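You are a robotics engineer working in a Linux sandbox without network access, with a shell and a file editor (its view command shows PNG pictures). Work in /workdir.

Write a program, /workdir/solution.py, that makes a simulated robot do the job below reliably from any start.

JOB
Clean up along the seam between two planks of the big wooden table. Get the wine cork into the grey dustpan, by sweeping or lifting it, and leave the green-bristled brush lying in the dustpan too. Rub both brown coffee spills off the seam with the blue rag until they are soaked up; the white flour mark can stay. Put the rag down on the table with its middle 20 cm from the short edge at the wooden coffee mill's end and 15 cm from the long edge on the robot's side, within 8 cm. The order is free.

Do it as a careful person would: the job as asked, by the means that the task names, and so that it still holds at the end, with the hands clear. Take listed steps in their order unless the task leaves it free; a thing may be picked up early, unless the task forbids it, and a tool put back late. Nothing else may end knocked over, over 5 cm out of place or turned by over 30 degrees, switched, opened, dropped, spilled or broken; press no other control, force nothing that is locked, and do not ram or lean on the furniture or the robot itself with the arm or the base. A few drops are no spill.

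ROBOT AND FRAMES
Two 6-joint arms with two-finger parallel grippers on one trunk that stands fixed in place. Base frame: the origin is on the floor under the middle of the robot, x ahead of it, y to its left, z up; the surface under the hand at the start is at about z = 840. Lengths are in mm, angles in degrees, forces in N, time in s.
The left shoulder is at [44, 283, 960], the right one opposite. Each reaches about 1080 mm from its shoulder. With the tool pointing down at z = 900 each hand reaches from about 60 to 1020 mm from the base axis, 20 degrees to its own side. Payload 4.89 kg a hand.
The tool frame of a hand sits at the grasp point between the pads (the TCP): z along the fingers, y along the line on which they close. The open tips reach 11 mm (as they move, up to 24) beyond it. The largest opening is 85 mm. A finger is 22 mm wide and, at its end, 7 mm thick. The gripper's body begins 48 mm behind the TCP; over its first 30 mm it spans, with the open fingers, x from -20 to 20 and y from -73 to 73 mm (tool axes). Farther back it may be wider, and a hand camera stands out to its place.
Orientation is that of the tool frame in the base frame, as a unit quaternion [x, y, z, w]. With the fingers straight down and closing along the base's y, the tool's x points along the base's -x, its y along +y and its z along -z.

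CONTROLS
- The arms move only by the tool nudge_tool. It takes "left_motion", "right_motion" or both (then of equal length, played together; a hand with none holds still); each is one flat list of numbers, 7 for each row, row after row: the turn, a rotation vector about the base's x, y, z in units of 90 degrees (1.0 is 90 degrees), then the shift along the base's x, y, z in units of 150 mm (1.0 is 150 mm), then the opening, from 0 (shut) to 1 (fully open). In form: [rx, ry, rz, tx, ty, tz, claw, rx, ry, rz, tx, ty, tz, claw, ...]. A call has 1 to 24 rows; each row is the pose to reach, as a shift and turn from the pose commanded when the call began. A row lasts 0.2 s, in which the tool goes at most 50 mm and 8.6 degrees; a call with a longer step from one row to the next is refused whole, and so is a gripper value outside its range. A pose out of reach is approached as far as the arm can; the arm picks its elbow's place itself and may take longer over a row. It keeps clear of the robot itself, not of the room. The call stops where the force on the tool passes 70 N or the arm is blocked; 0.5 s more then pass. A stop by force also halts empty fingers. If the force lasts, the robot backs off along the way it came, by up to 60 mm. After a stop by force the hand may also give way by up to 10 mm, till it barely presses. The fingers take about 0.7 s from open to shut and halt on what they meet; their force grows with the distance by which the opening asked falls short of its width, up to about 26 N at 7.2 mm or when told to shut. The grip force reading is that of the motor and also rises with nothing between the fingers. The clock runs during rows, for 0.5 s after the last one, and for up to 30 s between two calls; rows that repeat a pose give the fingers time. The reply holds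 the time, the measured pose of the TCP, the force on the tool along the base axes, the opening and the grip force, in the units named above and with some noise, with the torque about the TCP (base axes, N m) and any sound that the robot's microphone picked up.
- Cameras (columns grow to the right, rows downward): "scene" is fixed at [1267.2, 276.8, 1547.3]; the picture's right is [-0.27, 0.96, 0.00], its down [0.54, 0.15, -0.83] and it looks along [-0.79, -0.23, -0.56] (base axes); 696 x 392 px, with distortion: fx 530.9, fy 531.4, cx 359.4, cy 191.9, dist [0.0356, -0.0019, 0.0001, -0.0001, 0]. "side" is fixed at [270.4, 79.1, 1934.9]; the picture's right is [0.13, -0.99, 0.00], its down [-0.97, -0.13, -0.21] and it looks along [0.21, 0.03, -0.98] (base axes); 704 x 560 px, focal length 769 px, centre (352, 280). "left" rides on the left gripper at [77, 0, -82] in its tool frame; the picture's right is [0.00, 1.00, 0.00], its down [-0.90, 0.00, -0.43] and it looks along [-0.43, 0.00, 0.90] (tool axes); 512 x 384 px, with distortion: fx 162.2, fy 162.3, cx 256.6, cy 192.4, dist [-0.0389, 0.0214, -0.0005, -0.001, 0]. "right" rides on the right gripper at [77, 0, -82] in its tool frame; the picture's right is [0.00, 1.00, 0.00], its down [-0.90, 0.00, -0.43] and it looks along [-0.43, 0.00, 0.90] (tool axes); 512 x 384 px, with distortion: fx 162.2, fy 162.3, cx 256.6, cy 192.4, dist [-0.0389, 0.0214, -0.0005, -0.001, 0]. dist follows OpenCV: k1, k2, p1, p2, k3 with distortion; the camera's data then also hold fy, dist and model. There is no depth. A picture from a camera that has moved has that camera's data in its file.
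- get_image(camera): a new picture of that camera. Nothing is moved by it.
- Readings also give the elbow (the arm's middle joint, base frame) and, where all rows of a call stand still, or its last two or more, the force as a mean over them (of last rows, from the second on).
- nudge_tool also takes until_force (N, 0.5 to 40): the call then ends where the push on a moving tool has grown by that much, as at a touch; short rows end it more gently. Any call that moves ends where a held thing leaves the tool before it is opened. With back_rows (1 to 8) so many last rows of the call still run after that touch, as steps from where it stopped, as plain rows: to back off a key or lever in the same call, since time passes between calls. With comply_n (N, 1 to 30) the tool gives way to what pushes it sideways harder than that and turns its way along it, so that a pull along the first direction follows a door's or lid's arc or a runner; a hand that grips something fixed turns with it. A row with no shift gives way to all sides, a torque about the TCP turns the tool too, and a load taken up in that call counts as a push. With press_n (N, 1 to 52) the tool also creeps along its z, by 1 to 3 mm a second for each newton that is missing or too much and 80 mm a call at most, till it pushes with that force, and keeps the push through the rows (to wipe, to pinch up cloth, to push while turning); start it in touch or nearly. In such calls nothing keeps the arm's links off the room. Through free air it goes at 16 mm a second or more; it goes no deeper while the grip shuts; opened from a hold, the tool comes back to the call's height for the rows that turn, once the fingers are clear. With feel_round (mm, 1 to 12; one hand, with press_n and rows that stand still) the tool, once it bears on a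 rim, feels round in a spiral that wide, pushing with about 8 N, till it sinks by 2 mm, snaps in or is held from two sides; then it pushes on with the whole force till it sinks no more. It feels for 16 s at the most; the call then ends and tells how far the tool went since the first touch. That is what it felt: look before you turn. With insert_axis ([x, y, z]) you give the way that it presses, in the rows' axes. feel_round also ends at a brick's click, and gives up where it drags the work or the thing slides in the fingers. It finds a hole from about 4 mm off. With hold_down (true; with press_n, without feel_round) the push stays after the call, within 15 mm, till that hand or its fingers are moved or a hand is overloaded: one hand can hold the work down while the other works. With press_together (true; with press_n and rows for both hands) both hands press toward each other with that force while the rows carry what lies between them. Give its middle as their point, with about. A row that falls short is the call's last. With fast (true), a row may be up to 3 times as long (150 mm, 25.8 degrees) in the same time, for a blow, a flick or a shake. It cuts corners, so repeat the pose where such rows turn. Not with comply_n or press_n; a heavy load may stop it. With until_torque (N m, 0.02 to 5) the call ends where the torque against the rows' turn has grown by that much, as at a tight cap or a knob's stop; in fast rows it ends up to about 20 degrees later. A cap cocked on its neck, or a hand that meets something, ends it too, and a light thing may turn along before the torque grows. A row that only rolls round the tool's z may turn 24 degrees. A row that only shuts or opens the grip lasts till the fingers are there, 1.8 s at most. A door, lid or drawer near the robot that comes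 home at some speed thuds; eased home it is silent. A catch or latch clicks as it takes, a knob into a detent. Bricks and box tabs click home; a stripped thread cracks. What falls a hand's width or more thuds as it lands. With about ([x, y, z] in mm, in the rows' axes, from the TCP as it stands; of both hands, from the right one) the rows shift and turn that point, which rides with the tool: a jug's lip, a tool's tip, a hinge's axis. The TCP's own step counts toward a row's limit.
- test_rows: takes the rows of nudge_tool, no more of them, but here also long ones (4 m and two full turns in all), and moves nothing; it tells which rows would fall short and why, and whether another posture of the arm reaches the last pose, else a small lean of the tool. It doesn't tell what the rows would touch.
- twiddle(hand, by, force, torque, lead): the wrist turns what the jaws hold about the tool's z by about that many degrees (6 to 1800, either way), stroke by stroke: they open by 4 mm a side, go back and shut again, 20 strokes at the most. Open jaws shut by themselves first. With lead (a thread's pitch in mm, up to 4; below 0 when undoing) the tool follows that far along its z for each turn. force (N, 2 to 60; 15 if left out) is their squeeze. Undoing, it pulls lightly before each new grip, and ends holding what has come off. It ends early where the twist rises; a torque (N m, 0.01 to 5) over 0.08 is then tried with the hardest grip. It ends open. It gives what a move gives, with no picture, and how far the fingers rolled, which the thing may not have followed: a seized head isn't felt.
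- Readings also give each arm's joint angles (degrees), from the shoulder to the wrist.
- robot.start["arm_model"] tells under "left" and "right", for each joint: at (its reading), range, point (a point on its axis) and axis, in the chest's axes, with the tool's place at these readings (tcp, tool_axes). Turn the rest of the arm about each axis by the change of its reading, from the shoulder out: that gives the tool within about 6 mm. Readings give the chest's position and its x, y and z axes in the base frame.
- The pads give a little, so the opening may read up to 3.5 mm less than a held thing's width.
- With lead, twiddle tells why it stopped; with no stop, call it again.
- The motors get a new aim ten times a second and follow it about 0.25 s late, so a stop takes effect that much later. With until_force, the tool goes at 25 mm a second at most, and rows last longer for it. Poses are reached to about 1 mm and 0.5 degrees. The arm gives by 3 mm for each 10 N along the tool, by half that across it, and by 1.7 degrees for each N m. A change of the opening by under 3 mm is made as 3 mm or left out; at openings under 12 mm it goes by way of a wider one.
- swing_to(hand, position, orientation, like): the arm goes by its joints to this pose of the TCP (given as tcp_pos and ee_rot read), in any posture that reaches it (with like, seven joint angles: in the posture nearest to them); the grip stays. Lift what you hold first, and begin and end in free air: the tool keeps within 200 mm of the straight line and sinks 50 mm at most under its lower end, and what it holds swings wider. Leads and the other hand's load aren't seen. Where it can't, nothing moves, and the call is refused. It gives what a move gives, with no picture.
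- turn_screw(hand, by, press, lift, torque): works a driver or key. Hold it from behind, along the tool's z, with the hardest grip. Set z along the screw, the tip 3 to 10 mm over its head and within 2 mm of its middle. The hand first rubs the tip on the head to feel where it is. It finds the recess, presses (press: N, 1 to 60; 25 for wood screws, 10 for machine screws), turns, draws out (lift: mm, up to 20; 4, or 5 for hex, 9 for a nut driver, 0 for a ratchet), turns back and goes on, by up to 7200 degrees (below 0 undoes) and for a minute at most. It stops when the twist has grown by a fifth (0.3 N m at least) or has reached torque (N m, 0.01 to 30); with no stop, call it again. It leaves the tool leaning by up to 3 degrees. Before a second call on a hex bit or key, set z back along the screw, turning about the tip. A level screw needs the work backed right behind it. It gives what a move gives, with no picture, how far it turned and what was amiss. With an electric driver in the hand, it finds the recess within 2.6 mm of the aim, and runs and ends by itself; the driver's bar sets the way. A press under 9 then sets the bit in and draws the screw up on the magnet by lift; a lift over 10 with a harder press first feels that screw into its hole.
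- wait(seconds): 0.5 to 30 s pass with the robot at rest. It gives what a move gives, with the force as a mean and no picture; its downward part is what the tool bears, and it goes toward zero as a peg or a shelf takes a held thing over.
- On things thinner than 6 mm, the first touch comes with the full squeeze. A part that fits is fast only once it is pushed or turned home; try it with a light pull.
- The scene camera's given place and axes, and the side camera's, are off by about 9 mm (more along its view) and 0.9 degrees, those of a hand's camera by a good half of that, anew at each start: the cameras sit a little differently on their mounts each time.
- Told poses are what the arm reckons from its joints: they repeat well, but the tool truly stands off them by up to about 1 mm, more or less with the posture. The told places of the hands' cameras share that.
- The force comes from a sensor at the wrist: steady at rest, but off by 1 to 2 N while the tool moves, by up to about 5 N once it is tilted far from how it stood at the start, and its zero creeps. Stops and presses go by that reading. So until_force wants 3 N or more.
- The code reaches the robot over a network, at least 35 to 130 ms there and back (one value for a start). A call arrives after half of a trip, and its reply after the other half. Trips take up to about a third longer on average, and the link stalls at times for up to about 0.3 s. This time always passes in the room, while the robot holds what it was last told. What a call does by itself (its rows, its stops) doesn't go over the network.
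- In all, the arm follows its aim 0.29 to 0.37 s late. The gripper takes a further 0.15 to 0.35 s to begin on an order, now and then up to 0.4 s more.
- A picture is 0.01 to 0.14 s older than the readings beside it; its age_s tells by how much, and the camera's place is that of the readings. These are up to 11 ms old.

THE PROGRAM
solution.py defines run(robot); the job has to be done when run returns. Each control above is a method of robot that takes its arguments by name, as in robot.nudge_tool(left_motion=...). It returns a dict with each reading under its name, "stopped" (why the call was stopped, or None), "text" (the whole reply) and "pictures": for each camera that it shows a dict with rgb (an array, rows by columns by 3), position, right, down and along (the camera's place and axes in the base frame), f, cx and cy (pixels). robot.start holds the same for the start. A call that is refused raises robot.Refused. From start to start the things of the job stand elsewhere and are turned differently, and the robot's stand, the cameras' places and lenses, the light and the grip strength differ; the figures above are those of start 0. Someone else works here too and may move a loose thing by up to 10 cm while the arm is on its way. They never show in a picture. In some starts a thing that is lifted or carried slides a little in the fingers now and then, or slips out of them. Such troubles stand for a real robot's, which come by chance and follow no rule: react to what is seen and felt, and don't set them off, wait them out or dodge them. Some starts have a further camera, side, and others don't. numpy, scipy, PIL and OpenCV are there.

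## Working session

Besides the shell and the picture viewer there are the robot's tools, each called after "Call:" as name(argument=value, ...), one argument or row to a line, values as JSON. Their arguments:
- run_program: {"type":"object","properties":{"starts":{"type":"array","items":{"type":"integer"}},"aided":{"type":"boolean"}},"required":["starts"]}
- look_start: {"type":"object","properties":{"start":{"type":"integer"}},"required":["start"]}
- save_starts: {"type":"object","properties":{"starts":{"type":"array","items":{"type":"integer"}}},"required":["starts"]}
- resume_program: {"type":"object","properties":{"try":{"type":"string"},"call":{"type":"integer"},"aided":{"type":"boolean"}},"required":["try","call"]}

Start 0 reads:
time: 0.0
left_tcp_pos: [510.4, 232.1, 1172.8]
left_ee_rot: [0.001, 1.0, 0.0, 0.0]
left_wrist_force: [0.0, 0.0, 0.0]
left_ft_torque: [0.0, 0.0, 0.0]
left_grip_width: 85.3
left_grasp_force: 0.0
left_joint angles: [6.7, -2.9, 0.0, 88.4, 85.5, 90.0, 6.6]
left_elbow: [38.0, 416.2, 1384.1]
right_tcp_pos: [524.6, -197.2, 1133.8]
right_ee_rot: [0.001, 1.0, -0.001, 0.001]
right_wrist_force: [0.0, 0.0, 0.0]
right_ft_torque: [0.0, 0.0, 0.0]
right_grip_width: 85.3
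right_grasp_force: 0.0
right_joint angles: [10.6, 0.8, 0.0, 90.6, 91.4, 90.1, 10.7]
right_elbow: [64.0, -412.1, 1385.0]
chest position: [-0.1, 0.0, 959.9]
chest axes: [[1.0, 0.0, 0.0], [0.0, 1.0, 0.0], [0.0, 0.0, 1.0]]
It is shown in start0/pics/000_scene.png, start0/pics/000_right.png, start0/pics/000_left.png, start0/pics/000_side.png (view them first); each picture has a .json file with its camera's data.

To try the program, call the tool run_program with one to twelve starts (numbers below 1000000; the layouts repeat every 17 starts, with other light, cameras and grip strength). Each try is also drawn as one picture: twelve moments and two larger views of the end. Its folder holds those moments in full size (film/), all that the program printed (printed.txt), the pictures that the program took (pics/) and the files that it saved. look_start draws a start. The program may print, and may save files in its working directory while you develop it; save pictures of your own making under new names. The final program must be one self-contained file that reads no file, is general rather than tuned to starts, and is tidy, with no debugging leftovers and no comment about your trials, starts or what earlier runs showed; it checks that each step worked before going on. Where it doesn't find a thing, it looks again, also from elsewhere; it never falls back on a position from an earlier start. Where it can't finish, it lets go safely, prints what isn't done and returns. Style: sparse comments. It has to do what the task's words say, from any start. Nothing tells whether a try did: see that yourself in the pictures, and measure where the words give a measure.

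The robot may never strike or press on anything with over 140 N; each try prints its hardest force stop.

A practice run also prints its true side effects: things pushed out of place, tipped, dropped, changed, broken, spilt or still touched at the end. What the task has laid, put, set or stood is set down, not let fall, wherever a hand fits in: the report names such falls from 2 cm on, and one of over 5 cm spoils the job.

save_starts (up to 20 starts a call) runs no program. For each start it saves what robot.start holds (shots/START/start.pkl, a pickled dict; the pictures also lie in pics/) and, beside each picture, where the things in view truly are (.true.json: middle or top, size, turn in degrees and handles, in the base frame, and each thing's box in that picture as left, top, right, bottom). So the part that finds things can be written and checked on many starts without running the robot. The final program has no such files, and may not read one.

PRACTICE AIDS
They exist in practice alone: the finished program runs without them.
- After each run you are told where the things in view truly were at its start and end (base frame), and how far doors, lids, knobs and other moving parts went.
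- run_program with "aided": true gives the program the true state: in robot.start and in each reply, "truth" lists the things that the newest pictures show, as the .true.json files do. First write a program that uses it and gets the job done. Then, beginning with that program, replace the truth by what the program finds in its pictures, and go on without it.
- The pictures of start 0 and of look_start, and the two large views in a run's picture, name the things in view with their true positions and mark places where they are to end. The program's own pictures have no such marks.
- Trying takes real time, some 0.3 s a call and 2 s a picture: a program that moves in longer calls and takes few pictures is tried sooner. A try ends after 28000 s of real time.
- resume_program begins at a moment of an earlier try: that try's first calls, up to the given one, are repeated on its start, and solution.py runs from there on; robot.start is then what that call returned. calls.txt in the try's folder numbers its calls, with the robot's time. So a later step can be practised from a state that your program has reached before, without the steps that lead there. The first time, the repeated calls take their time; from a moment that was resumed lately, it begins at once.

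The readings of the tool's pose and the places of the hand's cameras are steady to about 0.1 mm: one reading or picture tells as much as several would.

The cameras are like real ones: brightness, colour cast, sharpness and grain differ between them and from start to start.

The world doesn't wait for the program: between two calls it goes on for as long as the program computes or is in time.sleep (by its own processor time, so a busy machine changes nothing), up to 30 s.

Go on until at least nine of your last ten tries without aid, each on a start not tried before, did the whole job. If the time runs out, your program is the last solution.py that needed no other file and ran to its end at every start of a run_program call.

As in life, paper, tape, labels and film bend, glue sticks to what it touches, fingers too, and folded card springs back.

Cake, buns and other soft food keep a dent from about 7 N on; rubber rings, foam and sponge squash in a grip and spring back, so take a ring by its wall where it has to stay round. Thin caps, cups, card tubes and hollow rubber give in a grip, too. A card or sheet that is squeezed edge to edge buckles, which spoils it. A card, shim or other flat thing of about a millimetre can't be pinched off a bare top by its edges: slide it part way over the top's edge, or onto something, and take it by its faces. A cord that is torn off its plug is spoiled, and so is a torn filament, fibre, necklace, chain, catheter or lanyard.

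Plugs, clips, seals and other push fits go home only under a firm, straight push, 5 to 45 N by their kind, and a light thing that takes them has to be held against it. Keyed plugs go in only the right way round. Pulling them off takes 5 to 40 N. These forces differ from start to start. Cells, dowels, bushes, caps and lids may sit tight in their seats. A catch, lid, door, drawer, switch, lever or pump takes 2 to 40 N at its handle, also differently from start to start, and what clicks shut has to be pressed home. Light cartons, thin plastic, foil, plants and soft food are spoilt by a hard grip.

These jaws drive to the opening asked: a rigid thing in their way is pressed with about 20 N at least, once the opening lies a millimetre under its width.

```bash
cd /workdir; ls -laR . | head -50; cat start0/pics/*.json; nproc; free -g; python3 -V; pip list 2>/dev/null
```

```text
.:
total 16
drwxr-xr-x  4 agent agent 4096 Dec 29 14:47 .
drwxr-xr-x 22 root  root  4096 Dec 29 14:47 ..
drwxr-xr-x  2 agent agent 4096 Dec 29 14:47 pics
drwxr-xr-x  3 agent agent 4096 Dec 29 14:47 start0

./pics:
total 8
drwxr-xr-x 2 agent agent 4096 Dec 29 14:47 .
drwxr-xr-x 4 agent agent 4096 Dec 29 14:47 ..

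./start0:
total 12
drwxr-xr-x 3 agent agent 4096 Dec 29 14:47 .
drwxr-xr-x 4 agent agent 4096 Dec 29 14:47 ..
drwxr-xr-x 2 agent agent 4096 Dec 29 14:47 pics

./start0/pics:
total 1552
drwxr-xr-x 2 agent agent   4096 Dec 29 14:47 .
drwxr-xr-x 3 agent agent   4096 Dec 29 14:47 ..
-rw-r--r-- 1 agent agent    272 Jan  1  1970 000_left.json
-rw-r--r-- 1 agent agent 287794 Jan  1  1970 000_left.png
-rw-r--r-- 1 agent agent    274 Jan  1  1970 000_right.json
-rw-r--r-- 1 agent agent 264347 Jan  1  1970 000_right.png
-rw-r--r-- 1 agent agent    274 Jan  1  1970 000_scene.json
-rw-r--r-- 1 agent agent 418990 Jan  1  1970 000_scene.png
-rw-r--r-- 1 agent agent    192 Jan  1  1970 000_side.json
-rw-r--r-- 1 agent agent 582126 Jan  1  1970 000_side.png
{"position": [433.0, 232.9, 1253.8], "right": [0.0001, 1.0, 0.0008], "down": [0.9029, -0.0004, 0.4298], "along": [0.4298, 0.0007, -0.9029], "f": 162.2, "cx": 256.6, "cy": 192.4, "fy": 162.3, "dist": [-0.0389, 0.0214, -0.0005, -0.001, 0], "model": "radial", "age_s": 0.025}{"position": [447.7, -197.7, 1215.7], "right": [-0.0007, 1.0, -0.0014], "down": [0.9021, 0.0012, 0.4314], "along": [0.4314, -0.001, -0.9021], "f": 162.2, "cx": 256.6, "cy": 192.4, "fy": 162.3, "dist": [-0.0389, 0.0214, -0.0005, -0.001, 0], "model": "radial", "age_s": 0.052}{"position": [1267.2, 276.8, 1547.3], "right": [-0.2732, 0.9619, 0.0], "down": [0.543, 0.1542, -0.8254], "along": [-0.794, -0.2255, -0.5645], "f": 530.9, "cx": 359.4, "cy": 191.9, "fy": 531.4, "dist": [0.0356, -0.0019, 0.0001, -0.0001, 0], "model": "radial", "age_s": 0.084}{"position": [270.4, 79.1, 1934.9], "right": [0.128, -0.9918, 0.0], "down": [-0.9695, -0.1251, -0.2109], "along": [0.2092, 0.027, -0.9775], "f": 769.3, "cx": 352.0, "cy": 280.0, "age_s": 0.04}2
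               total        used        free      shared  buff/cache   available
Mem:               3           0           3           0           0           3
Swap:              0           0           0
Python 3.13.15
```

View /workdir/start0/pics/000_scene.png

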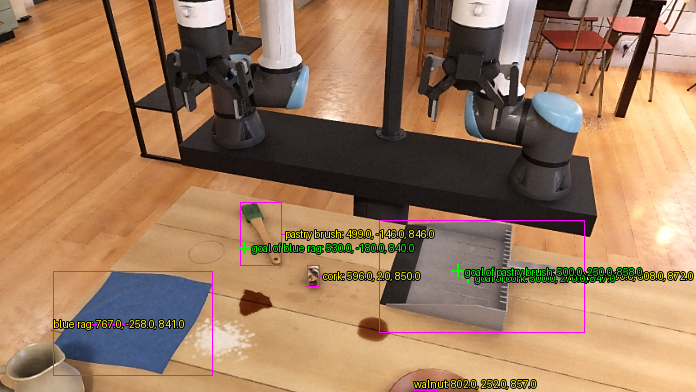

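View /workdir/start0/pics/000_side.png

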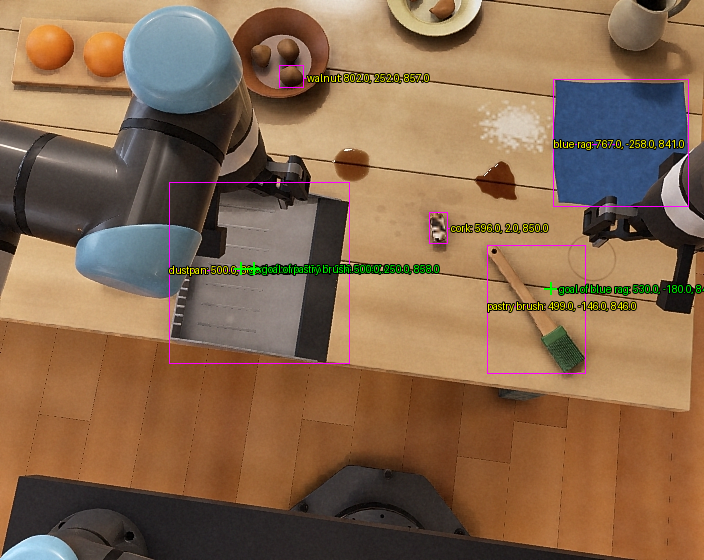

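View /workdir/start0/pics/000_left.png

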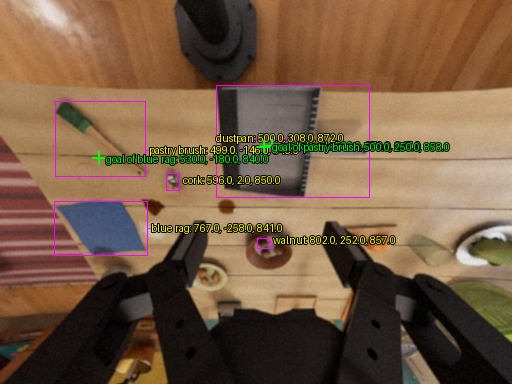

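View /workdir/start0/pics/000_right.png

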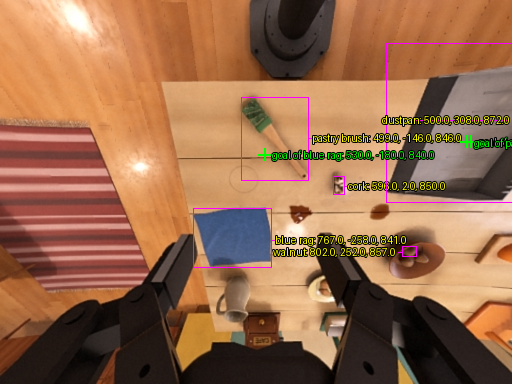

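Call:
save_starts(
  starts=[0,1,2,3,4,5,6,7,8,9,10,11,12,13,14,15,16],
)

```text
shots/0: start.pkl, pics/000_scene.true.json, pics/000_right.true.json, pics/000_left.true.json, pics/000_side.true.json
shots/1: start.pkl, pics/000_scene.true.json, pics/000_right.true.json, pics/000_left.true.json, pics/000_side.true.json
shots/2: start.pkl, pics/000_scene.true.json, pics/000_right.true.json, pics/000_left.true.json, pics/000_side.true.json
shots/3: start.pkl, pics/000_scene.true.json, pics/000_right.true.json, pics/000_left.true.json, pics/000_side.true.json
shots/4: start.pkl, pics/000_scene.true.json, pics/000_right.true.json, pics/000_left.true.json, pics/000_side.true.json
shots/5: start.pkl, pics/000_scene.true.json, pics/000_right.true.json, pics/000_left.true.json, pics/000_side.true.json
shots/6: start.pkl, pics/000_scene.true.json, pics/000_right.true.json, pics/000_left.true.json, pics/000_side.true.json
shots/7: start.pkl, pics/000_scene.true.json, pics/000_right.true.json, pics/000_left.true.json, pics/000_side.true.json
shots/8: start.pkl, pics/000_scene.true.json, pics/000_right.true.json, pics/000_left.true.json, pics/000_side.true.json
shots/9: start.pkl, pics/000_scene.true.json, pics/000_right.true.json, pics/000_left.true.json, pics/000_side.true.json
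shots/10: start.pkl, pics/000_scene.true.json, pics/000_right.true.json, pics/000_left.true.json, pics/000_side.true.json
shots/11: start.pkl, pics/000_scene.true.json, pics/000_right.true.json, pics/000_left.true.json, pics/000_side.true.json
shots/12: start.pkl, pics/000_scene.true.json, pics/000_right.true.json, pics/000_left.true.json, pics/000_side.true.json
shots/13: start.pkl, pics/000_scene.true.json, pics/000_right.true.json, pics/000_left.true.json, pics/000_side.true.json
shots/14: start.pkl, pics/000_scene.true.json, pics/000_right.true.json, pics/000_left.true.json, pics/000_side.true.json
shots/15: start.pkl, pics/000_scene.true.json, pics/000_right.true.json, pics/000_left.true.json, pics/000_side.true.json
shots/16: start.pkl, pics/000_scene.true.json, pics/000_right.true.json, pics/000_left.true.json, pics/000_side.true.json
```

```bash
cd /workdir; ls -R shots/0 shots/1; cat shots/0/pics/000_scene.true.json; echo; cat shots/0/pics/000_left.true.json; python3 -c "
import pickle
d=pickle.load(open('shots/0/start.pkl','rb'))
for k,v in d.items():
    if k=='pictures':
        for c,p in v.items(): print(c,{a:(b if a!='rgb' else b.shape) for a,b in p.items()})
    else: print(k,v)
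"; python3 -c "import cv2,scipy,numpy,PIL;print(cv2.__version__,scipy.__version__,numpy.__version__,PIL.__version__)"
```

```text
shots/0:
pics
start.pkl

shots/0/pics:
000_left.json
000_left.png
000_left.true.json
000_right.json
000_right.png
000_right.true.json
000_scene.json
000_scene.png
000_scene.true.json
000_side.json
000_side.png
000_side.true.json

shots/1:
pics
start.pkl

shots/1/pics:
000_left.json
000_left.png
000_left.true.json
000_right.json
000_right.png
000_right.true.json
000_scene.json
000_scene.png
000_scene.true.json
000_side.json
000_side.png
000_side.true.json
{"time_s": 0.0, "things": [{"name": "cork", "centre": [596.0, 2.0, 850.0], "size": [44.0, 21.0, 21.0], "yaw": -165.0, "tilt": 0, "foot_top_z": [840.0, 861.0], "box": [307, 265, 319, 286]}, {"name": "dustpan", "centre": [500.0, 308.0, 872.0], "size": [343.0, 245.0, 64.0], "yaw": -90.0, "tilt": 0, "foot_top_z": [840.0, 904.0], "handles": [[500.0, 427.0, 889.0]], "box": [379, 220, 584, 332]}, {"name": "pastry brush", "centre": [499.0, -146.0, 846.0], "size": [206.0, 36.0, 11.0], "yaw": -139.0, "tilt": 0, "foot_top_z": [840.0, 851.0], "handles": [[528.0, -121.0, 845.0]], "box": [240, 202, 281, 265]}, {"name": "blue rag", "centre": [767.0, -258.0, 841.0], "corners": [[661.0, -172.0, 841.0], [683.0, -368.0, 841.0], [880.0, -347.0, 841.0], [858.0, -151.0, 841.0]], "top_z": 843.0, "own_corners": [[880.0, -347.0, 841.0], [858.0, -151.0, 841.0], [661.0, -172.0, 841.0], [683.0, -368.0, 841.0]], "lies_open": 1.0, "box": [53, 271, 212, 375]}, {"name": "preparing table", "top": [830.0, 680.0, 840.0], "size": [2080.0, 860.0], "yaw": 90.0}, {"name": "walnut", "centre": [802.0, 252.0, 857.0], "size": [32.0, 36.0, 30.0], "yaw": -166.0, "tilt": 46, "foot_top_z": [832.0, 883.0], "box": [414, 390, 436, 394]}]}
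{"time_s": 0.0, "things": [{"name": "cork", "centre": [596.0, 2.0, 850.0], "size": [44.0, 21.0, 21.0], "yaw": -165.0, "tilt": 0, "foot_top_z": [840.0, 861.0], "box": [166, 173, 179, 190]}, {"name": "dustpan", "centre": [500.0, 308.0, 872.0], "size": [343.0, 245.0, 64.0], "yaw": -90.0, "tilt": 0, "foot_top_z": [840.0, 904.0], "handles": [[500.0, 427.0, 889.0]], "box": [216, 85, 369, 197]}, {"name": "pastry brush", "centre": [499.0, -146.0, 846.0], "size": [206.0, 36.0, 11.0], "yaw": -139.0, "tilt": 0, "foot_top_z": [840.0, 851.0], "handles": [[528.0, -121.0, 845.0]], "box": [55, 101, 145, 176]}, {"name": "blue rag", "centre": [767.0, -258.0, 841.0], "corners": [[661.0, -172.0, 841.0], [683.0, -368.0, 841.0], [880.0, -347.0, 841.0], [858.0, -151.0, 841.0]], "top_z": 843.0, "own_corners": [[880.0, -347.0, 841.0], [858.0, -151.0, 841.0], [661.0, -172.0, 841.0], [683.0, -368.0, 841.0]], "lies_open": 1.0, "box": [54, 201, 147, 255]}, {"name": "preparing table", "top": [830.0, 680.0, 840.0], "size": [2080.0, 860.0], "yaw": 90.0}, {"name": "walnut", "centre": [802.0, 252.0, 857.0], "size": [32.0, 36.0, 30.0], "yaw": -166.0, "tilt": 46, "foot_top_z": [832.0, 883.0], "box": [257, 238, 269, 248]}]}stopped None
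text time: 0.0
left_tcp_pos: [510.4, 232.1, 1172.8]
left_ee_rot: [0.001, 1.0, 0.0, 0.0]
left_wrist_force: [0.0, 0.0, 0.0]
left_ft_torque: [0.0, 0.0, 0.0]
left_grip_width: 85.3
left_grasp_force: 0.0
left_joint angles: [6.7, -2.9, 0.0, 88.4, 85.5, 90.0, 6.6]
left_elbow: [38.0, 416.2, 1384.1]
right_tcp_pos: [524.6, -197.2, 1133.8]
right_ee_rot: [0.001, 1.0, -0.001, 0.001]
right_wrist_force: [0.0, 0.0, 0.0]
right_ft_torque: [0.0, 0.0, 0.0]
right_grip_width: 85.3
right_grasp_force: 0.0
right_joint angles: [10.6, 0.8, 0.0, 90.6, 91.4, 90.1, 10.7]
right_elbow: [64.0, -412.1, 1385.0]
chest position: [-0.1, 0.0, 959.9]
chest axes: [[1.0, 0.0, 0.0], [0.0, 1.0, 0.0], [0.0, 0.0, 1.0]]
time 0.0
left_tcp_pos [510.4, 232.1, 1172.8]
left_ee_rot [0.001, 1.0, 0.0, 0.0]
left_wrist_force [0.0, 0.0, 0.0]
left_ft_torque [0.0, 0.0, 0.0]
left_grip_width 85.3
left_grasp_force 0.0
left_joint angles [6.7, -2.9, 0.0, 88.4, 85.5, 90.0, 6.6]
left_elbow [38.0, 416.2, 1384.1]
right_tcp_pos [524.6, -197.2, 1133.8]
right_ee_rot [0.001, 1.0, -0.001, 0.001]
right_wrist_force [0.0, 0.0, 0.0]
right_ft_torque [0.0, 0.0, 0.0]
right_grip_width 85.3
right_grasp_force 0.0
right_joint angles [10.6, 0.8, 0.0, 90.6, 91.4, 90.1, 10.7]
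right_elbow [64.0, -412.1, 1385.0]
chest position [-0.1, 0.0, 959.9]
chest axes [[1.0, 0.0, 0.0], [0.0, 1.0, 0.0], [0.0, 0.0, 1.0]]
scene {'position': array([1267.2,  276.8, 1547.3]), 'right': array([-0.2732,  0.9619,  0.    ]), 'down': array([ 0.543 ,  0.1542, -0.8254]), 'along': array([-0.794 , -0.2255, -0.5645]), 'f': 530.9, 'cx': 359.4, 'cy': 191.9, 'fy': 531.4, 'dist': array([ 0.0356, -0.0019,  0.0001, -0.0001,  0.    ]), 'model': 'radial', 'age_s': 0.084, 'rgb': (392, 696, 3)}
right {'position': array([ 447.7, -197.7, 1215.7]), 'right': array([-7.0e-04,  1.0e+00, -1.4e-03]), 'down': array([0.9021, 0.0012, 0.4314]), 'along': array([ 0.4314, -0.001 , -0.9021]), 'f': 162.2, 'cx': 256.6, 'cy': 192.4, 'fy': 162.3, 'dist': array([-0.0389,  0.0214, -0.0005, -0.001 ,  0.    ]), 'model': 'radial', 'age_s': 0.052, 'rgb': (384, 512, 3)}
left {'position': array([ 433. ,  232.9, 1253.8]), 'right': array([1.e-04, 1.e+00, 8.e-04]), 'down': array([ 9.029e-01, -4.000e-04,  4.298e-01]), 'along': array([ 4.298e-01,  7.000e-04, -9.029e-01]), 'f': 162.2, 'cx': 256.6, 'cy': 192.4, 'fy': 162.3, 'dist': array([-0.0389,  0.0214, -0.0005, -0.001 ,  0.    ]), 'model': 'radial', 'age_s': 0.025, 'rgb': (384, 512, 3)}
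side {'position': array([ 270.4,   79.1, 1934.9]), 'right': array([ 0.128 , -0.9918,  0.    ]), 'down': array([-0.9695, -0.1251, -0.2109]), 'along': array([ 0.2092,  0.027 , -0.9775]), 'f': 769.3, 'cx': 352.0, 'cy': 280.0, 'age_s': 0.04, 'rgb': (560, 704, 3)}
arm_model {'left': {'at': [6.72, -2.85, 0.0, 88.4, 85.49, 90.03, 6.6], 'range': [[-170.0, 170.0], [-95.0, 112.0], [0.0, 0.0], [2.0, 164.0], [-66.0, 273.0], [-170.0, 170.0], [-175.0, 175.0]], 'point': [[60.0, 420.0, 0.0], [43.9, 282.9, 0.0], [43.9, 282.9, 0.0], [38.2, 415.5, 424.5], [426.3, 369.8, 454.9], [411.5, 243.7, 454.9], [510.7, 232.1, 354.9]], 'axis': [[0.0, 0.0, -1.0], [0.1169, 0.9931, 0.0], [0.0, 0.0, 0.0], [0.1169, 0.9931, 0.0], [-0.1169, -0.9931, 0.0], [0.9931, -0.1169, -0.0009], [0.0008, -0.0006, 1.0]], 'slides': [False, False, False, False, False, False, False], 'tcp': [510.6, 232.1, 212.8], 'tool_axes': [[-1.0, 0.0019, 0.0008], [0.0019, 1.0, 0.0006], [-0.0008, 0.0006, -1.0]]}, 'right': {'at': [10.6, 0.76, 0.0, 90.59, 91.39, 90.08, 10.65], 'range': [[-170.0, 170.0], [-95.0, 112.0], [0.0, 0.0], [2.0, 164.0], [-66.0, 273.0], [-170.0, 170.0], [-175.0, 175.0]], 'point': [[60.0, -420.0, 0.0], [34.6, -284.4, 0.0], [34.6, -284.4, 0.0], [64.3, -412.1, 425.0], [449.5, -340.0, 415.7], [426.1, -215.2, 415.7], [524.5, -196.9, 315.8]], 'axis': [[0.0, 0.0, 1.0], [-0.1839, 0.9829, 0.0], [0.0, 0.0, 0.0], [-0.1839, 0.9829, 0.0], [0.1839, -0.9829, 0.0], [-0.9829, -0.1839, -0.0008], [0.001, -0.0013, -1.0]], 'slides': [False, False, False, False, False, False, False], 'tcp': [524.7, -197.1, 173.8], 'tool_axes': [[-1.0, 0.0009, -0.001], [0.0009, 1.0, -0.0013], [0.001, -0.0013, -1.0]]}}
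4.12.0 1.16.1 2.3.5 12.3.0
```

```bash
cd /workdir; mkdir -p dev; cat > dev/mont.py <<'E'
import pickle,sys,numpy as np,cv2,json
def mont(ims,cols):
    h=max(i.shape[0] for i in ims);w=max(i.shape[1] for i in ims)
    rows=(len(ims)+cols-1)//cols
    M=np.zeros((rows*h,cols*w,3),np.uint8)
    for k,i in enumerate(ims):
        M[k//cols*h:k//cols*h+i.shape[0],k%cols*w:k%cols*w+i.shape[1]]=i
    return M
if __name__=='__main__':
  for cam in ['scene','side','left','right']:
    ims=[]
    for s in range(17):
        d=pickle.load(open(f'shots/{s}/start.pkl','rb'))
        if cam in d['pictures']:
            im=d['pictures'][cam]['rgb'][...,::-1].copy()
            cv2.putText(im,str(s),(5,25),0,0.9,(0,255,255),2)
            ims.append(im)
    cv2.imwrite(f'dev/m_{cam}_a.png',mont(ims[:9],3))
    cv2.imwrite(f'dev/m_{cam}_b.png',mont(ims[9:],3))
E
python3 dev/mont.py; python3 - <<'E'
import json,pickle,glob
for s in range(17):
    T={}
    for f in glob.glob(f'/workdir/shots/{s}/pics/*.true.json'):
        for t in json.load(open(f))['things']: T[t['name']]=t
    d=pickle.load(open(f'/workdir/shots/{s}/start.pkl','rb'))
    print(s,d['left_tcp_pos'],d['right_tcp_pos'],d['chest position'],d['pictures']['scene']['position'])
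    for n,t in T.items():
        print('   ',n,t.get('centre',t.get('top')),t.get('size'),t.get('yaw'),t.get('handles',''),t.get('corners',''))
E
```

```text
0 [510.4, 232.1, 1172.8] [524.6, -197.2, 1133.8] [-0.1, 0.0, 959.9] [1267.2  276.8 1547.3]
    cork [596.0, 2.0, 850.0] [44.0, 21.0, 21.0] -165.0  
    dustpan [500.0, 308.0, 872.0] [343.0, 245.0, 64.0] -90.0 [[500.0, 427.0, 889.0]] 
    pastry brush [499.0, -146.0, 846.0] [206.0, 36.0, 11.0] -139.0 [[528.0, -121.0, 845.0]] 
    blue rag [767.0, -258.0, 841.0] None None  [[661.0, -172.0, 841.0], [683.0, -368.0, 841.0], [880.0, -347.0, 841.0], [858.0, -151.0, 841.0]]
    preparing table [830.0, 680.0, 840.0] [2080.0, 860.0] 90.0  
    walnut [802.0, 252.0, 857.0] [32.0, 36.0, 30.0] -166.0  
1 [500.1, 253.7, 1206.1] [522.5, -203.0, 1174.5] [0.1, -0.2, 960.0] [1050.2 -102.7 1760.4]
    cork [646.0, 7.0, 850.0] [44.0, 21.0, 21.0] -98.0  
    dustpan [500.0, 308.0, 872.0] [343.0, 245.0, 64.0] -90.0 [[500.0, 427.0, 889.0]] 
    pastry brush [426.0, -160.0, 846.0] [206.0, 36.0, 11.0] 67.0 [[411.0, -195.0, 845.0]] 
    blue rag [767.0, -258.0, 841.0] None None  [[661.0, -172.0, 841.0], [683.0, -368.0, 841.0], [880.0, -347.0, 841.0], [858.0, -151.0, 841.0]]
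    preparing table [830.0, 680.0, 840.0] [2080.0, 860.0] 90.0  
2 [468.7, 306.1, 1170.3] [534.2, -169.7, 1168.5] [-0.2, -0.1, 960.0] [ 991.9  659.3 1611.5]
    cork [537.0, 63.0, 850.0] [44.0, 21.0, 21.0] -103.0  
    dustpan [450.0, 358.0, 872.0] [343.0, 245.0, 64.0] -90.0 [[450.0, 477.0, 889.0]] 
    pastry brush [490.0, -124.0, 846.0] [206.0, 36.0, 11.0] -175.0 [[528.0, -120.0, 845.0]] 
    blue rag [717.0, -208.0, 841.0] None None  [[611.0, -122.0, 841.0], [633.0, -318.0, 841.0], [830.0, -297.0, 841.0], [808.0, -101.0, 841.0]]
    preparing table [780.0, 730.0, 840.0] [2080.0, 860.0] 90.0  
    walnut [780.0, 353.0, 857.0] [32.0, 36.0, 30.0] 86.0  
    nut bowl [780.0, 320.0, 859.0] [150.0, 146.0, 38.0] 90.0  
3 [561.8, 212.5, 1178.6] [508.5, -236.1, 1213.5] [-0.1, 0.1, 960.0] [1186.1  302.3 1593.1]
    cork [543.0, 18.0, 850.0] [44.0, 21.0, 21.0] -5.0  
    dustpan [500.0, 358.0, 872.0] [343.0, 245.0, 64.0] -90.0 [[500.0, 477.0, 889.0]] 
    pastry brush [463.0, -219.0, 846.0] [206.0, 36.0, 11.0] -40.0 [[433.0, -194.0, 845.0]] 
    blue rag [767.0, -208.0, 841.0] None None  [[661.0, -122.0, 841.0], [683.0, -318.0, 841.0], [880.0, -297.0, 841.0], [858.0, -101.0, 841.0]]
    preparing table [830.0, 730.0, 840.0] [2080.0, 860.0] 90.0  
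    walnut [830.0, 353.0, 857.0] [32.0, 36.0, 30.0] 86.0  
    nut bowl [830.0, 320.0, 859.0] [150.0, 146.0, 38.0] 90.0  
4 [486.1, 278.2, 1209.6] [526.8, -193.5, 1141.4] [0.1, -0.0, 960.1] [1078.    12.3 1764.9]
    cork [546.0, 56.0, 850.0] [44.0, 21.0, 21.0] -143.0  
    dustpan [500.0, 308.0, 872.0] [343.0, 245.0, 64.0] -90.0 [[500.0, 427.0, 889.0]] 
    pastry brush [443.0, -75.0, 846.0] [206.0, 36.0, 11.0] 127.0 [[466.0, -106.0, 845.0]] 
    blue rag [767.0, -258.0, 841.0] None None  [[661.0, -172.0, 841.0], [683.0, -368.0, 841.0], [880.0, -347.0, 841.0], [858.0, -151.0, 841.0]]
    preparing table [830.0, 680.0, 840.0] [2080.0, 860.0] 90.0  
5 [635.2, 305.4, 1122.0] [444.7, -165.8, 1208.0] [0.1, 0.1, 960.0] [1198.4   14.1 1591. ]
    cork [546.0, 39.0, 850.0] [44.0, 21.0, 21.0] 168.0  
    dustpan [450.0, 308.0, 872.0] [343.0, 245.0, 64.0] -90.0 [[450.0, 427.0, 889.0]] 
    pastry brush [408.0, -84.0, 846.0] [206.0, 36.0, 11.0] 5.0 [[369.0, -87.0, 845.0]] 
    blue rag [717.0, -258.0, 841.0] None None  [[611.0, -172.0, 841.0], [633.0, -368.0, 841.0], [830.0, -347.0, 841.0], [808.0, -151.0, 841.0]]
    walnut [795.0, 261.0, 859.0] [32.0, 36.0, 30.0] -31.0  
    nut bowl [780.0, 270.0, 859.0] [150.0, 146.0, 38.0] 90.0  
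    orange half [750.0, 625.0, 871.0] [72.0, 72.0, 34.0] 90.0  
    fruit board [750.0, 580.0, 847.0] [200.0, 110.0, 14.0] 94.0  
6 [498.6, 256.3, 1169.5] [513.4, -224.5, 1211.1] [0.1, -0.2, 959.9] [1219.1  128.2 1611.4]
    cork [582.0, 7.0, 850.0] [44.0, 21.0, 21.0] 48.0  
    dustpan [500.0, 358.0, 872.0] [343.0, 245.0, 64.0] -90.0 [[500.0, 477.0, 889.0]] 
    pastry brush [554.0, -146.0, 846.0] [206.0, 36.0, 11.0] 104.0 [[563.0, -184.0, 845.0]] 
    blue rag [767.0, -208.0, 841.0] None None  [[661.0, -122.0, 841.0], [683.0, -318.0, 841.0], [880.0, -297.0, 841.0], [858.0, -101.0, 841.0]]
    preparing table [830.0, 730.0, 840.0] [2080.0, 860.0] 90.0  
    walnut [802.0, 302.0, 857.0] [32.0, 36.0, 30.0] -166.0  
7 [559.0, 329.8, 1161.3] [460.7, -112.4, 1182.6] [0.1, 0.0, 960.1] [1187.7 -196.9 1483.3]
    cork [536.0, 73.0, 850.0] [44.0, 21.0, 21.0] 128.0  
    dustpan [450.0, 358.0, 872.0] [343.0, 245.0, 64.0] -90.0 [[450.0, 477.0, 889.0]] 
    pastry brush [385.0, -122.0, 846.0] [206.0, 36.0, 11.0] 66.0 [[369.0, -157.0, 845.0]] 
    blue rag [717.0, -208.0, 841.0] None None  [[611.0, -122.0, 841.0], [633.0, -318.0, 841.0], [830.0, -297.0, 841.0], [808.0, -101.0, 841.0]]
    preparing table [780.0, 730.0, 840.0] [2080.0, 860.0] 90.0  
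    walnut [795.0, 311.0, 859.0] [32.0, 36.0, 30.0] -31.0  
    nut bowl [780.0, 320.0, 859.0] [150.0, 146.0, 38.0] 90.0  
    orange half [750.0, 585.0, 871.0] [72.0, 72.0, 34.0] 90.0  
8 [527.2, 190.4, 1189.8] [527.1, -190.6, 1193.5] [0.3, -0.1, 959.9] [1045.2  532.5 1690.7]
    cork [587.0, -44.0, 850.0] [44.0, 21.0, 21.0] 151.0  
    dustpan [500.0, 358.0, 872.0] [343.0, 245.0, 64.0] -90.0 [[500.0, 477.0, 889.0]] 
    pastry brush [508.0, -188.0, 846.0] [206.0, 36.0, 11.0] -174.0 [[546.0, -184.0, 845.0]] 
    blue rag [767.0, -208.0, 841.0] None None  [[661.0, -122.0, 841.0], [683.0, -318.0, 841.0], [880.0, -297.0, 841.0], [858.0, -101.0, 841.0]]
    preparing table [830.0, 730.0, 840.0] [2080.0, 860.0] 90.0  
    walnut [802.0, 302.0, 857.0] [32.0, 36.0, 30.0] -166.0  
9 [533.7, 171.7, 1141.3] [438.0, -181.6, 1224.6] [0.1, 0.1, 960.1] [ 997.  -407.5 1642.4]
    cork [494.0, 13.0, 850.0] [44.0, 21.0, 21.0] 124.0  
    dustpan [474.0, 270.0, 872.0] [343.0, 245.0, 64.0] -117.0 [[528.0, 376.0, 889.0]] 
    pastry brush [450.0, -198.0, 846.0] [206.0, 36.0, 11.0] -89.0 [[450.0, -159.0, 845.0]] 
    blue rag [717.0, -308.0, 841.0] None None  [[611.0, -222.0, 841.0], [633.0, -418.0, 841.0], [830.0, -397.0, 841.0], [808.0, -201.0, 841.0]]
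    preparing table [780.0, 630.0, 840.0] [2080.0, 860.0] 90.0  
    walnut [795.0, 211.0, 859.0] [32.0, 36.0, 30.0] -31.0  
    nut bowl [780.0, 220.0, 859.0] [150.0, 146.0, 38.0] 90.0  
10 [506.7, 239.6, 1203.8] [524.5, -197.2, 1191.2] [-0.1, -0.0, 960.2] [ 906.4  459.5 1775.1]
    cork [517.0, -46.0, 850.0] [44.0, 21.0, 21.0] -168.0  
    dustpan [500.0, 308.0, 872.0] [343.0, 245.0, 64.0] -90.0 [[500.0, 427.0, 889.0]] 
    pastry brush [472.0, -228.0, 846.0] [206.0, 36.0, 11.0] -150.0 [[505.0, -209.0, 845.0]] 
    blue rag [767.0, -258.0, 841.0] None None  [[661.0, -172.0, 841.0], [683.0, -368.0, 841.0], [880.0, -347.0, 841.0], [858.0, -151.0, 841.0]]
    preparing table [830.0, 680.0, 840.0] [2080.0, 860.0] 90.0  
11 [506.6, 240.4, 1208.3] [535.8, -165.5, 1124.4] [0.1, 0.1, 960.1] [1102.6  675.1 1513. ]
    cork [663.0, -100.0, 850.0] [44.0, 21.0, 21.0] -6.0  
    dustpan [550.0, 358.0, 872.0] [343.0, 245.0, 64.0] -90.0 [[550.0, 477.0, 889.0]] 
    pastry brush [590.0, -239.0, 846.0] [206.0, 36.0, 11.0] -8.0 [[552.0, -234.0, 845.0]] 
    blue rag [817.0, -208.0, 841.0] None None  [[711.0, -122.0, 841.0], [733.0, -318.0, 841.0], [930.0, -297.0, 841.0], [908.0, -101.0, 841.0]]
    preparing table [880.0, 730.0, 840.0] [2080.0, 860.0] 90.0  
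12 [455.5, 133.3, 1203.9] [449.5, -151.0, 1215.8] [0.0, -0.1, 959.9] [1195.8   76.5 1642.6]
    cork [548.0, -25.0, 850.0] [44.0, 21.0, 21.0] -64.0  
    dustpan [500.0, 308.0, 872.0] [343.0, 245.0, 64.0] -90.0 [[500.0, 427.0, 889.0]] 
    pastry brush [422.0, -189.0, 846.0] [206.0, 36.0, 11.0] -100.0 [[429.0, -151.0, 845.0]] 
    blue rag [767.0, -258.0, 841.0] None None  [[661.0, -172.0, 841.0], [683.0, -368.0, 841.0], [880.0, -347.0, 841.0], [858.0, -151.0, 841.0]]
13 [515.9, 219.1, 1146.3] [526.9, -190.4, 1173.5] [-0.0, -0.1, 960.0] [1077.9   -6.4 1762.3]
    cork [519.0, -25.0, 850.0] [44.0, 21.0, 21.0] -148.0  
    dustpan [500.0, 308.0, 872.0] [343.0, 245.0, 64.0] -90.0 [[500.0, 427.0, 889.0]] 
    pastry brush [468.0, -135.0, 846.0] [206.0, 36.0, 11.0] -26.0 [[433.0, -118.0, 845.0]] 
    blue rag [767.0, -258.0, 841.0] None None  [[661.0, -172.0, 841.0], [683.0, -368.0, 841.0], [880.0, -347.0, 841.0], [858.0, -151.0, 841.0]]
    preparing table [830.0, 680.0, 840.0] [2080.0, 860.0] 90.0  
    walnut [845.0, 261.0, 859.0] [32.0, 36.0, 30.0] -31.0  
    nut bowl [830.0, 270.0, 859.0] [150.0, 146.0, 38.0] 90.0  
14 [513.7, 223.5, 1185.5] [527.2, -190.7, 1164.0] [-0.0, -0.1, 960.0] [1125.5 -187.4 1665. ]
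    cork [516.0, -54.0, 850.0] [44.0, 21.0, 21.0] 107.0  
    dustpan [500.0, 308.0, 872.0] [343.0, 245.0, 64.0] -90.0 [[500.0, 427.0, 889.0]] 
    pastry brush [507.0, -170.0, 846.0] [206.0, 36.0, 11.0] -148.0 [[540.0, -150.0, 845.0]] 
    blue rag [767.0, -258.0, 841.0] None None  [[661.0, -172.0, 841.0], [683.0, -368.0, 841.0], [880.0, -347.0, 841.0], [858.0, -151.0, 841.0]]
    preparing table [830.0, 680.0, 840.0] [2080.0, 860.0] 90.0  
    walnut [802.0, 252.0, 857.0] [32.0, 36.0, 30.0] -166.0  
15 [516.2, 218.1, 1185.8] [508.7, -235.5, 1130.5] [-0.1, 0.1, 960.1] [ 939.7 -495.1 1622.8]
    cork [602.0, -28.0, 850.0] [44.0, 21.0, 21.0] 59.0  
    dustpan [550.0, 358.0, 872.0] [343.0, 245.0, 64.0] -90.0 [[550.0, 477.0, 889.0]] 
    pastry brush [501.0, -239.0, 846.0] [206.0, 36.0, 11.0] -82.0 [[496.0, -201.0, 845.0]] 
    blue rag [817.0, -208.0, 841.0] None None  [[711.0, -122.0, 841.0], [733.0, -318.0, 841.0], [930.0, -297.0, 841.0], [908.0, -101.0, 841.0]]
    preparing table [880.0, 730.0, 840.0] [2080.0, 860.0] 90.0  
16 [531.8, 176.9, 1143.7] [513.9, -223.8, 1139.5] [0.0, 0.1, 960.1] [1025.7  -51.9 1792.1]
    cork [516.0, 63.0, 850.0] [44.0, 21.0, 21.0] -46.0  
    dustpan [500.0, 308.0, 872.0] [343.0, 245.0, 64.0] -90.0 [[500.0, 427.0, 889.0]] 
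    pastry brush [460.0, -153.0, 846.0] [206.0, 36.0, 11.0] -175.0 [[498.0, -149.0, 845.0]] 
    blue rag [767.0, -258.0, 841.0] None None  [[661.0, -172.0, 841.0], [683.0, -368.0, 841.0], [880.0, -347.0, 841.0], [858.0, -151.0, 841.0]]
    preparing table [830.0, 680.0, 840.0] [2080.0, 860.0] 90.0  
    walnut [830.0, 303.0, 857.0] [32.0, 36.0, 30.0] 86.0  
    nut bowl [830.0, 270.0, 859.0] [150.0, 146.0, 38.0] 90.0  
```

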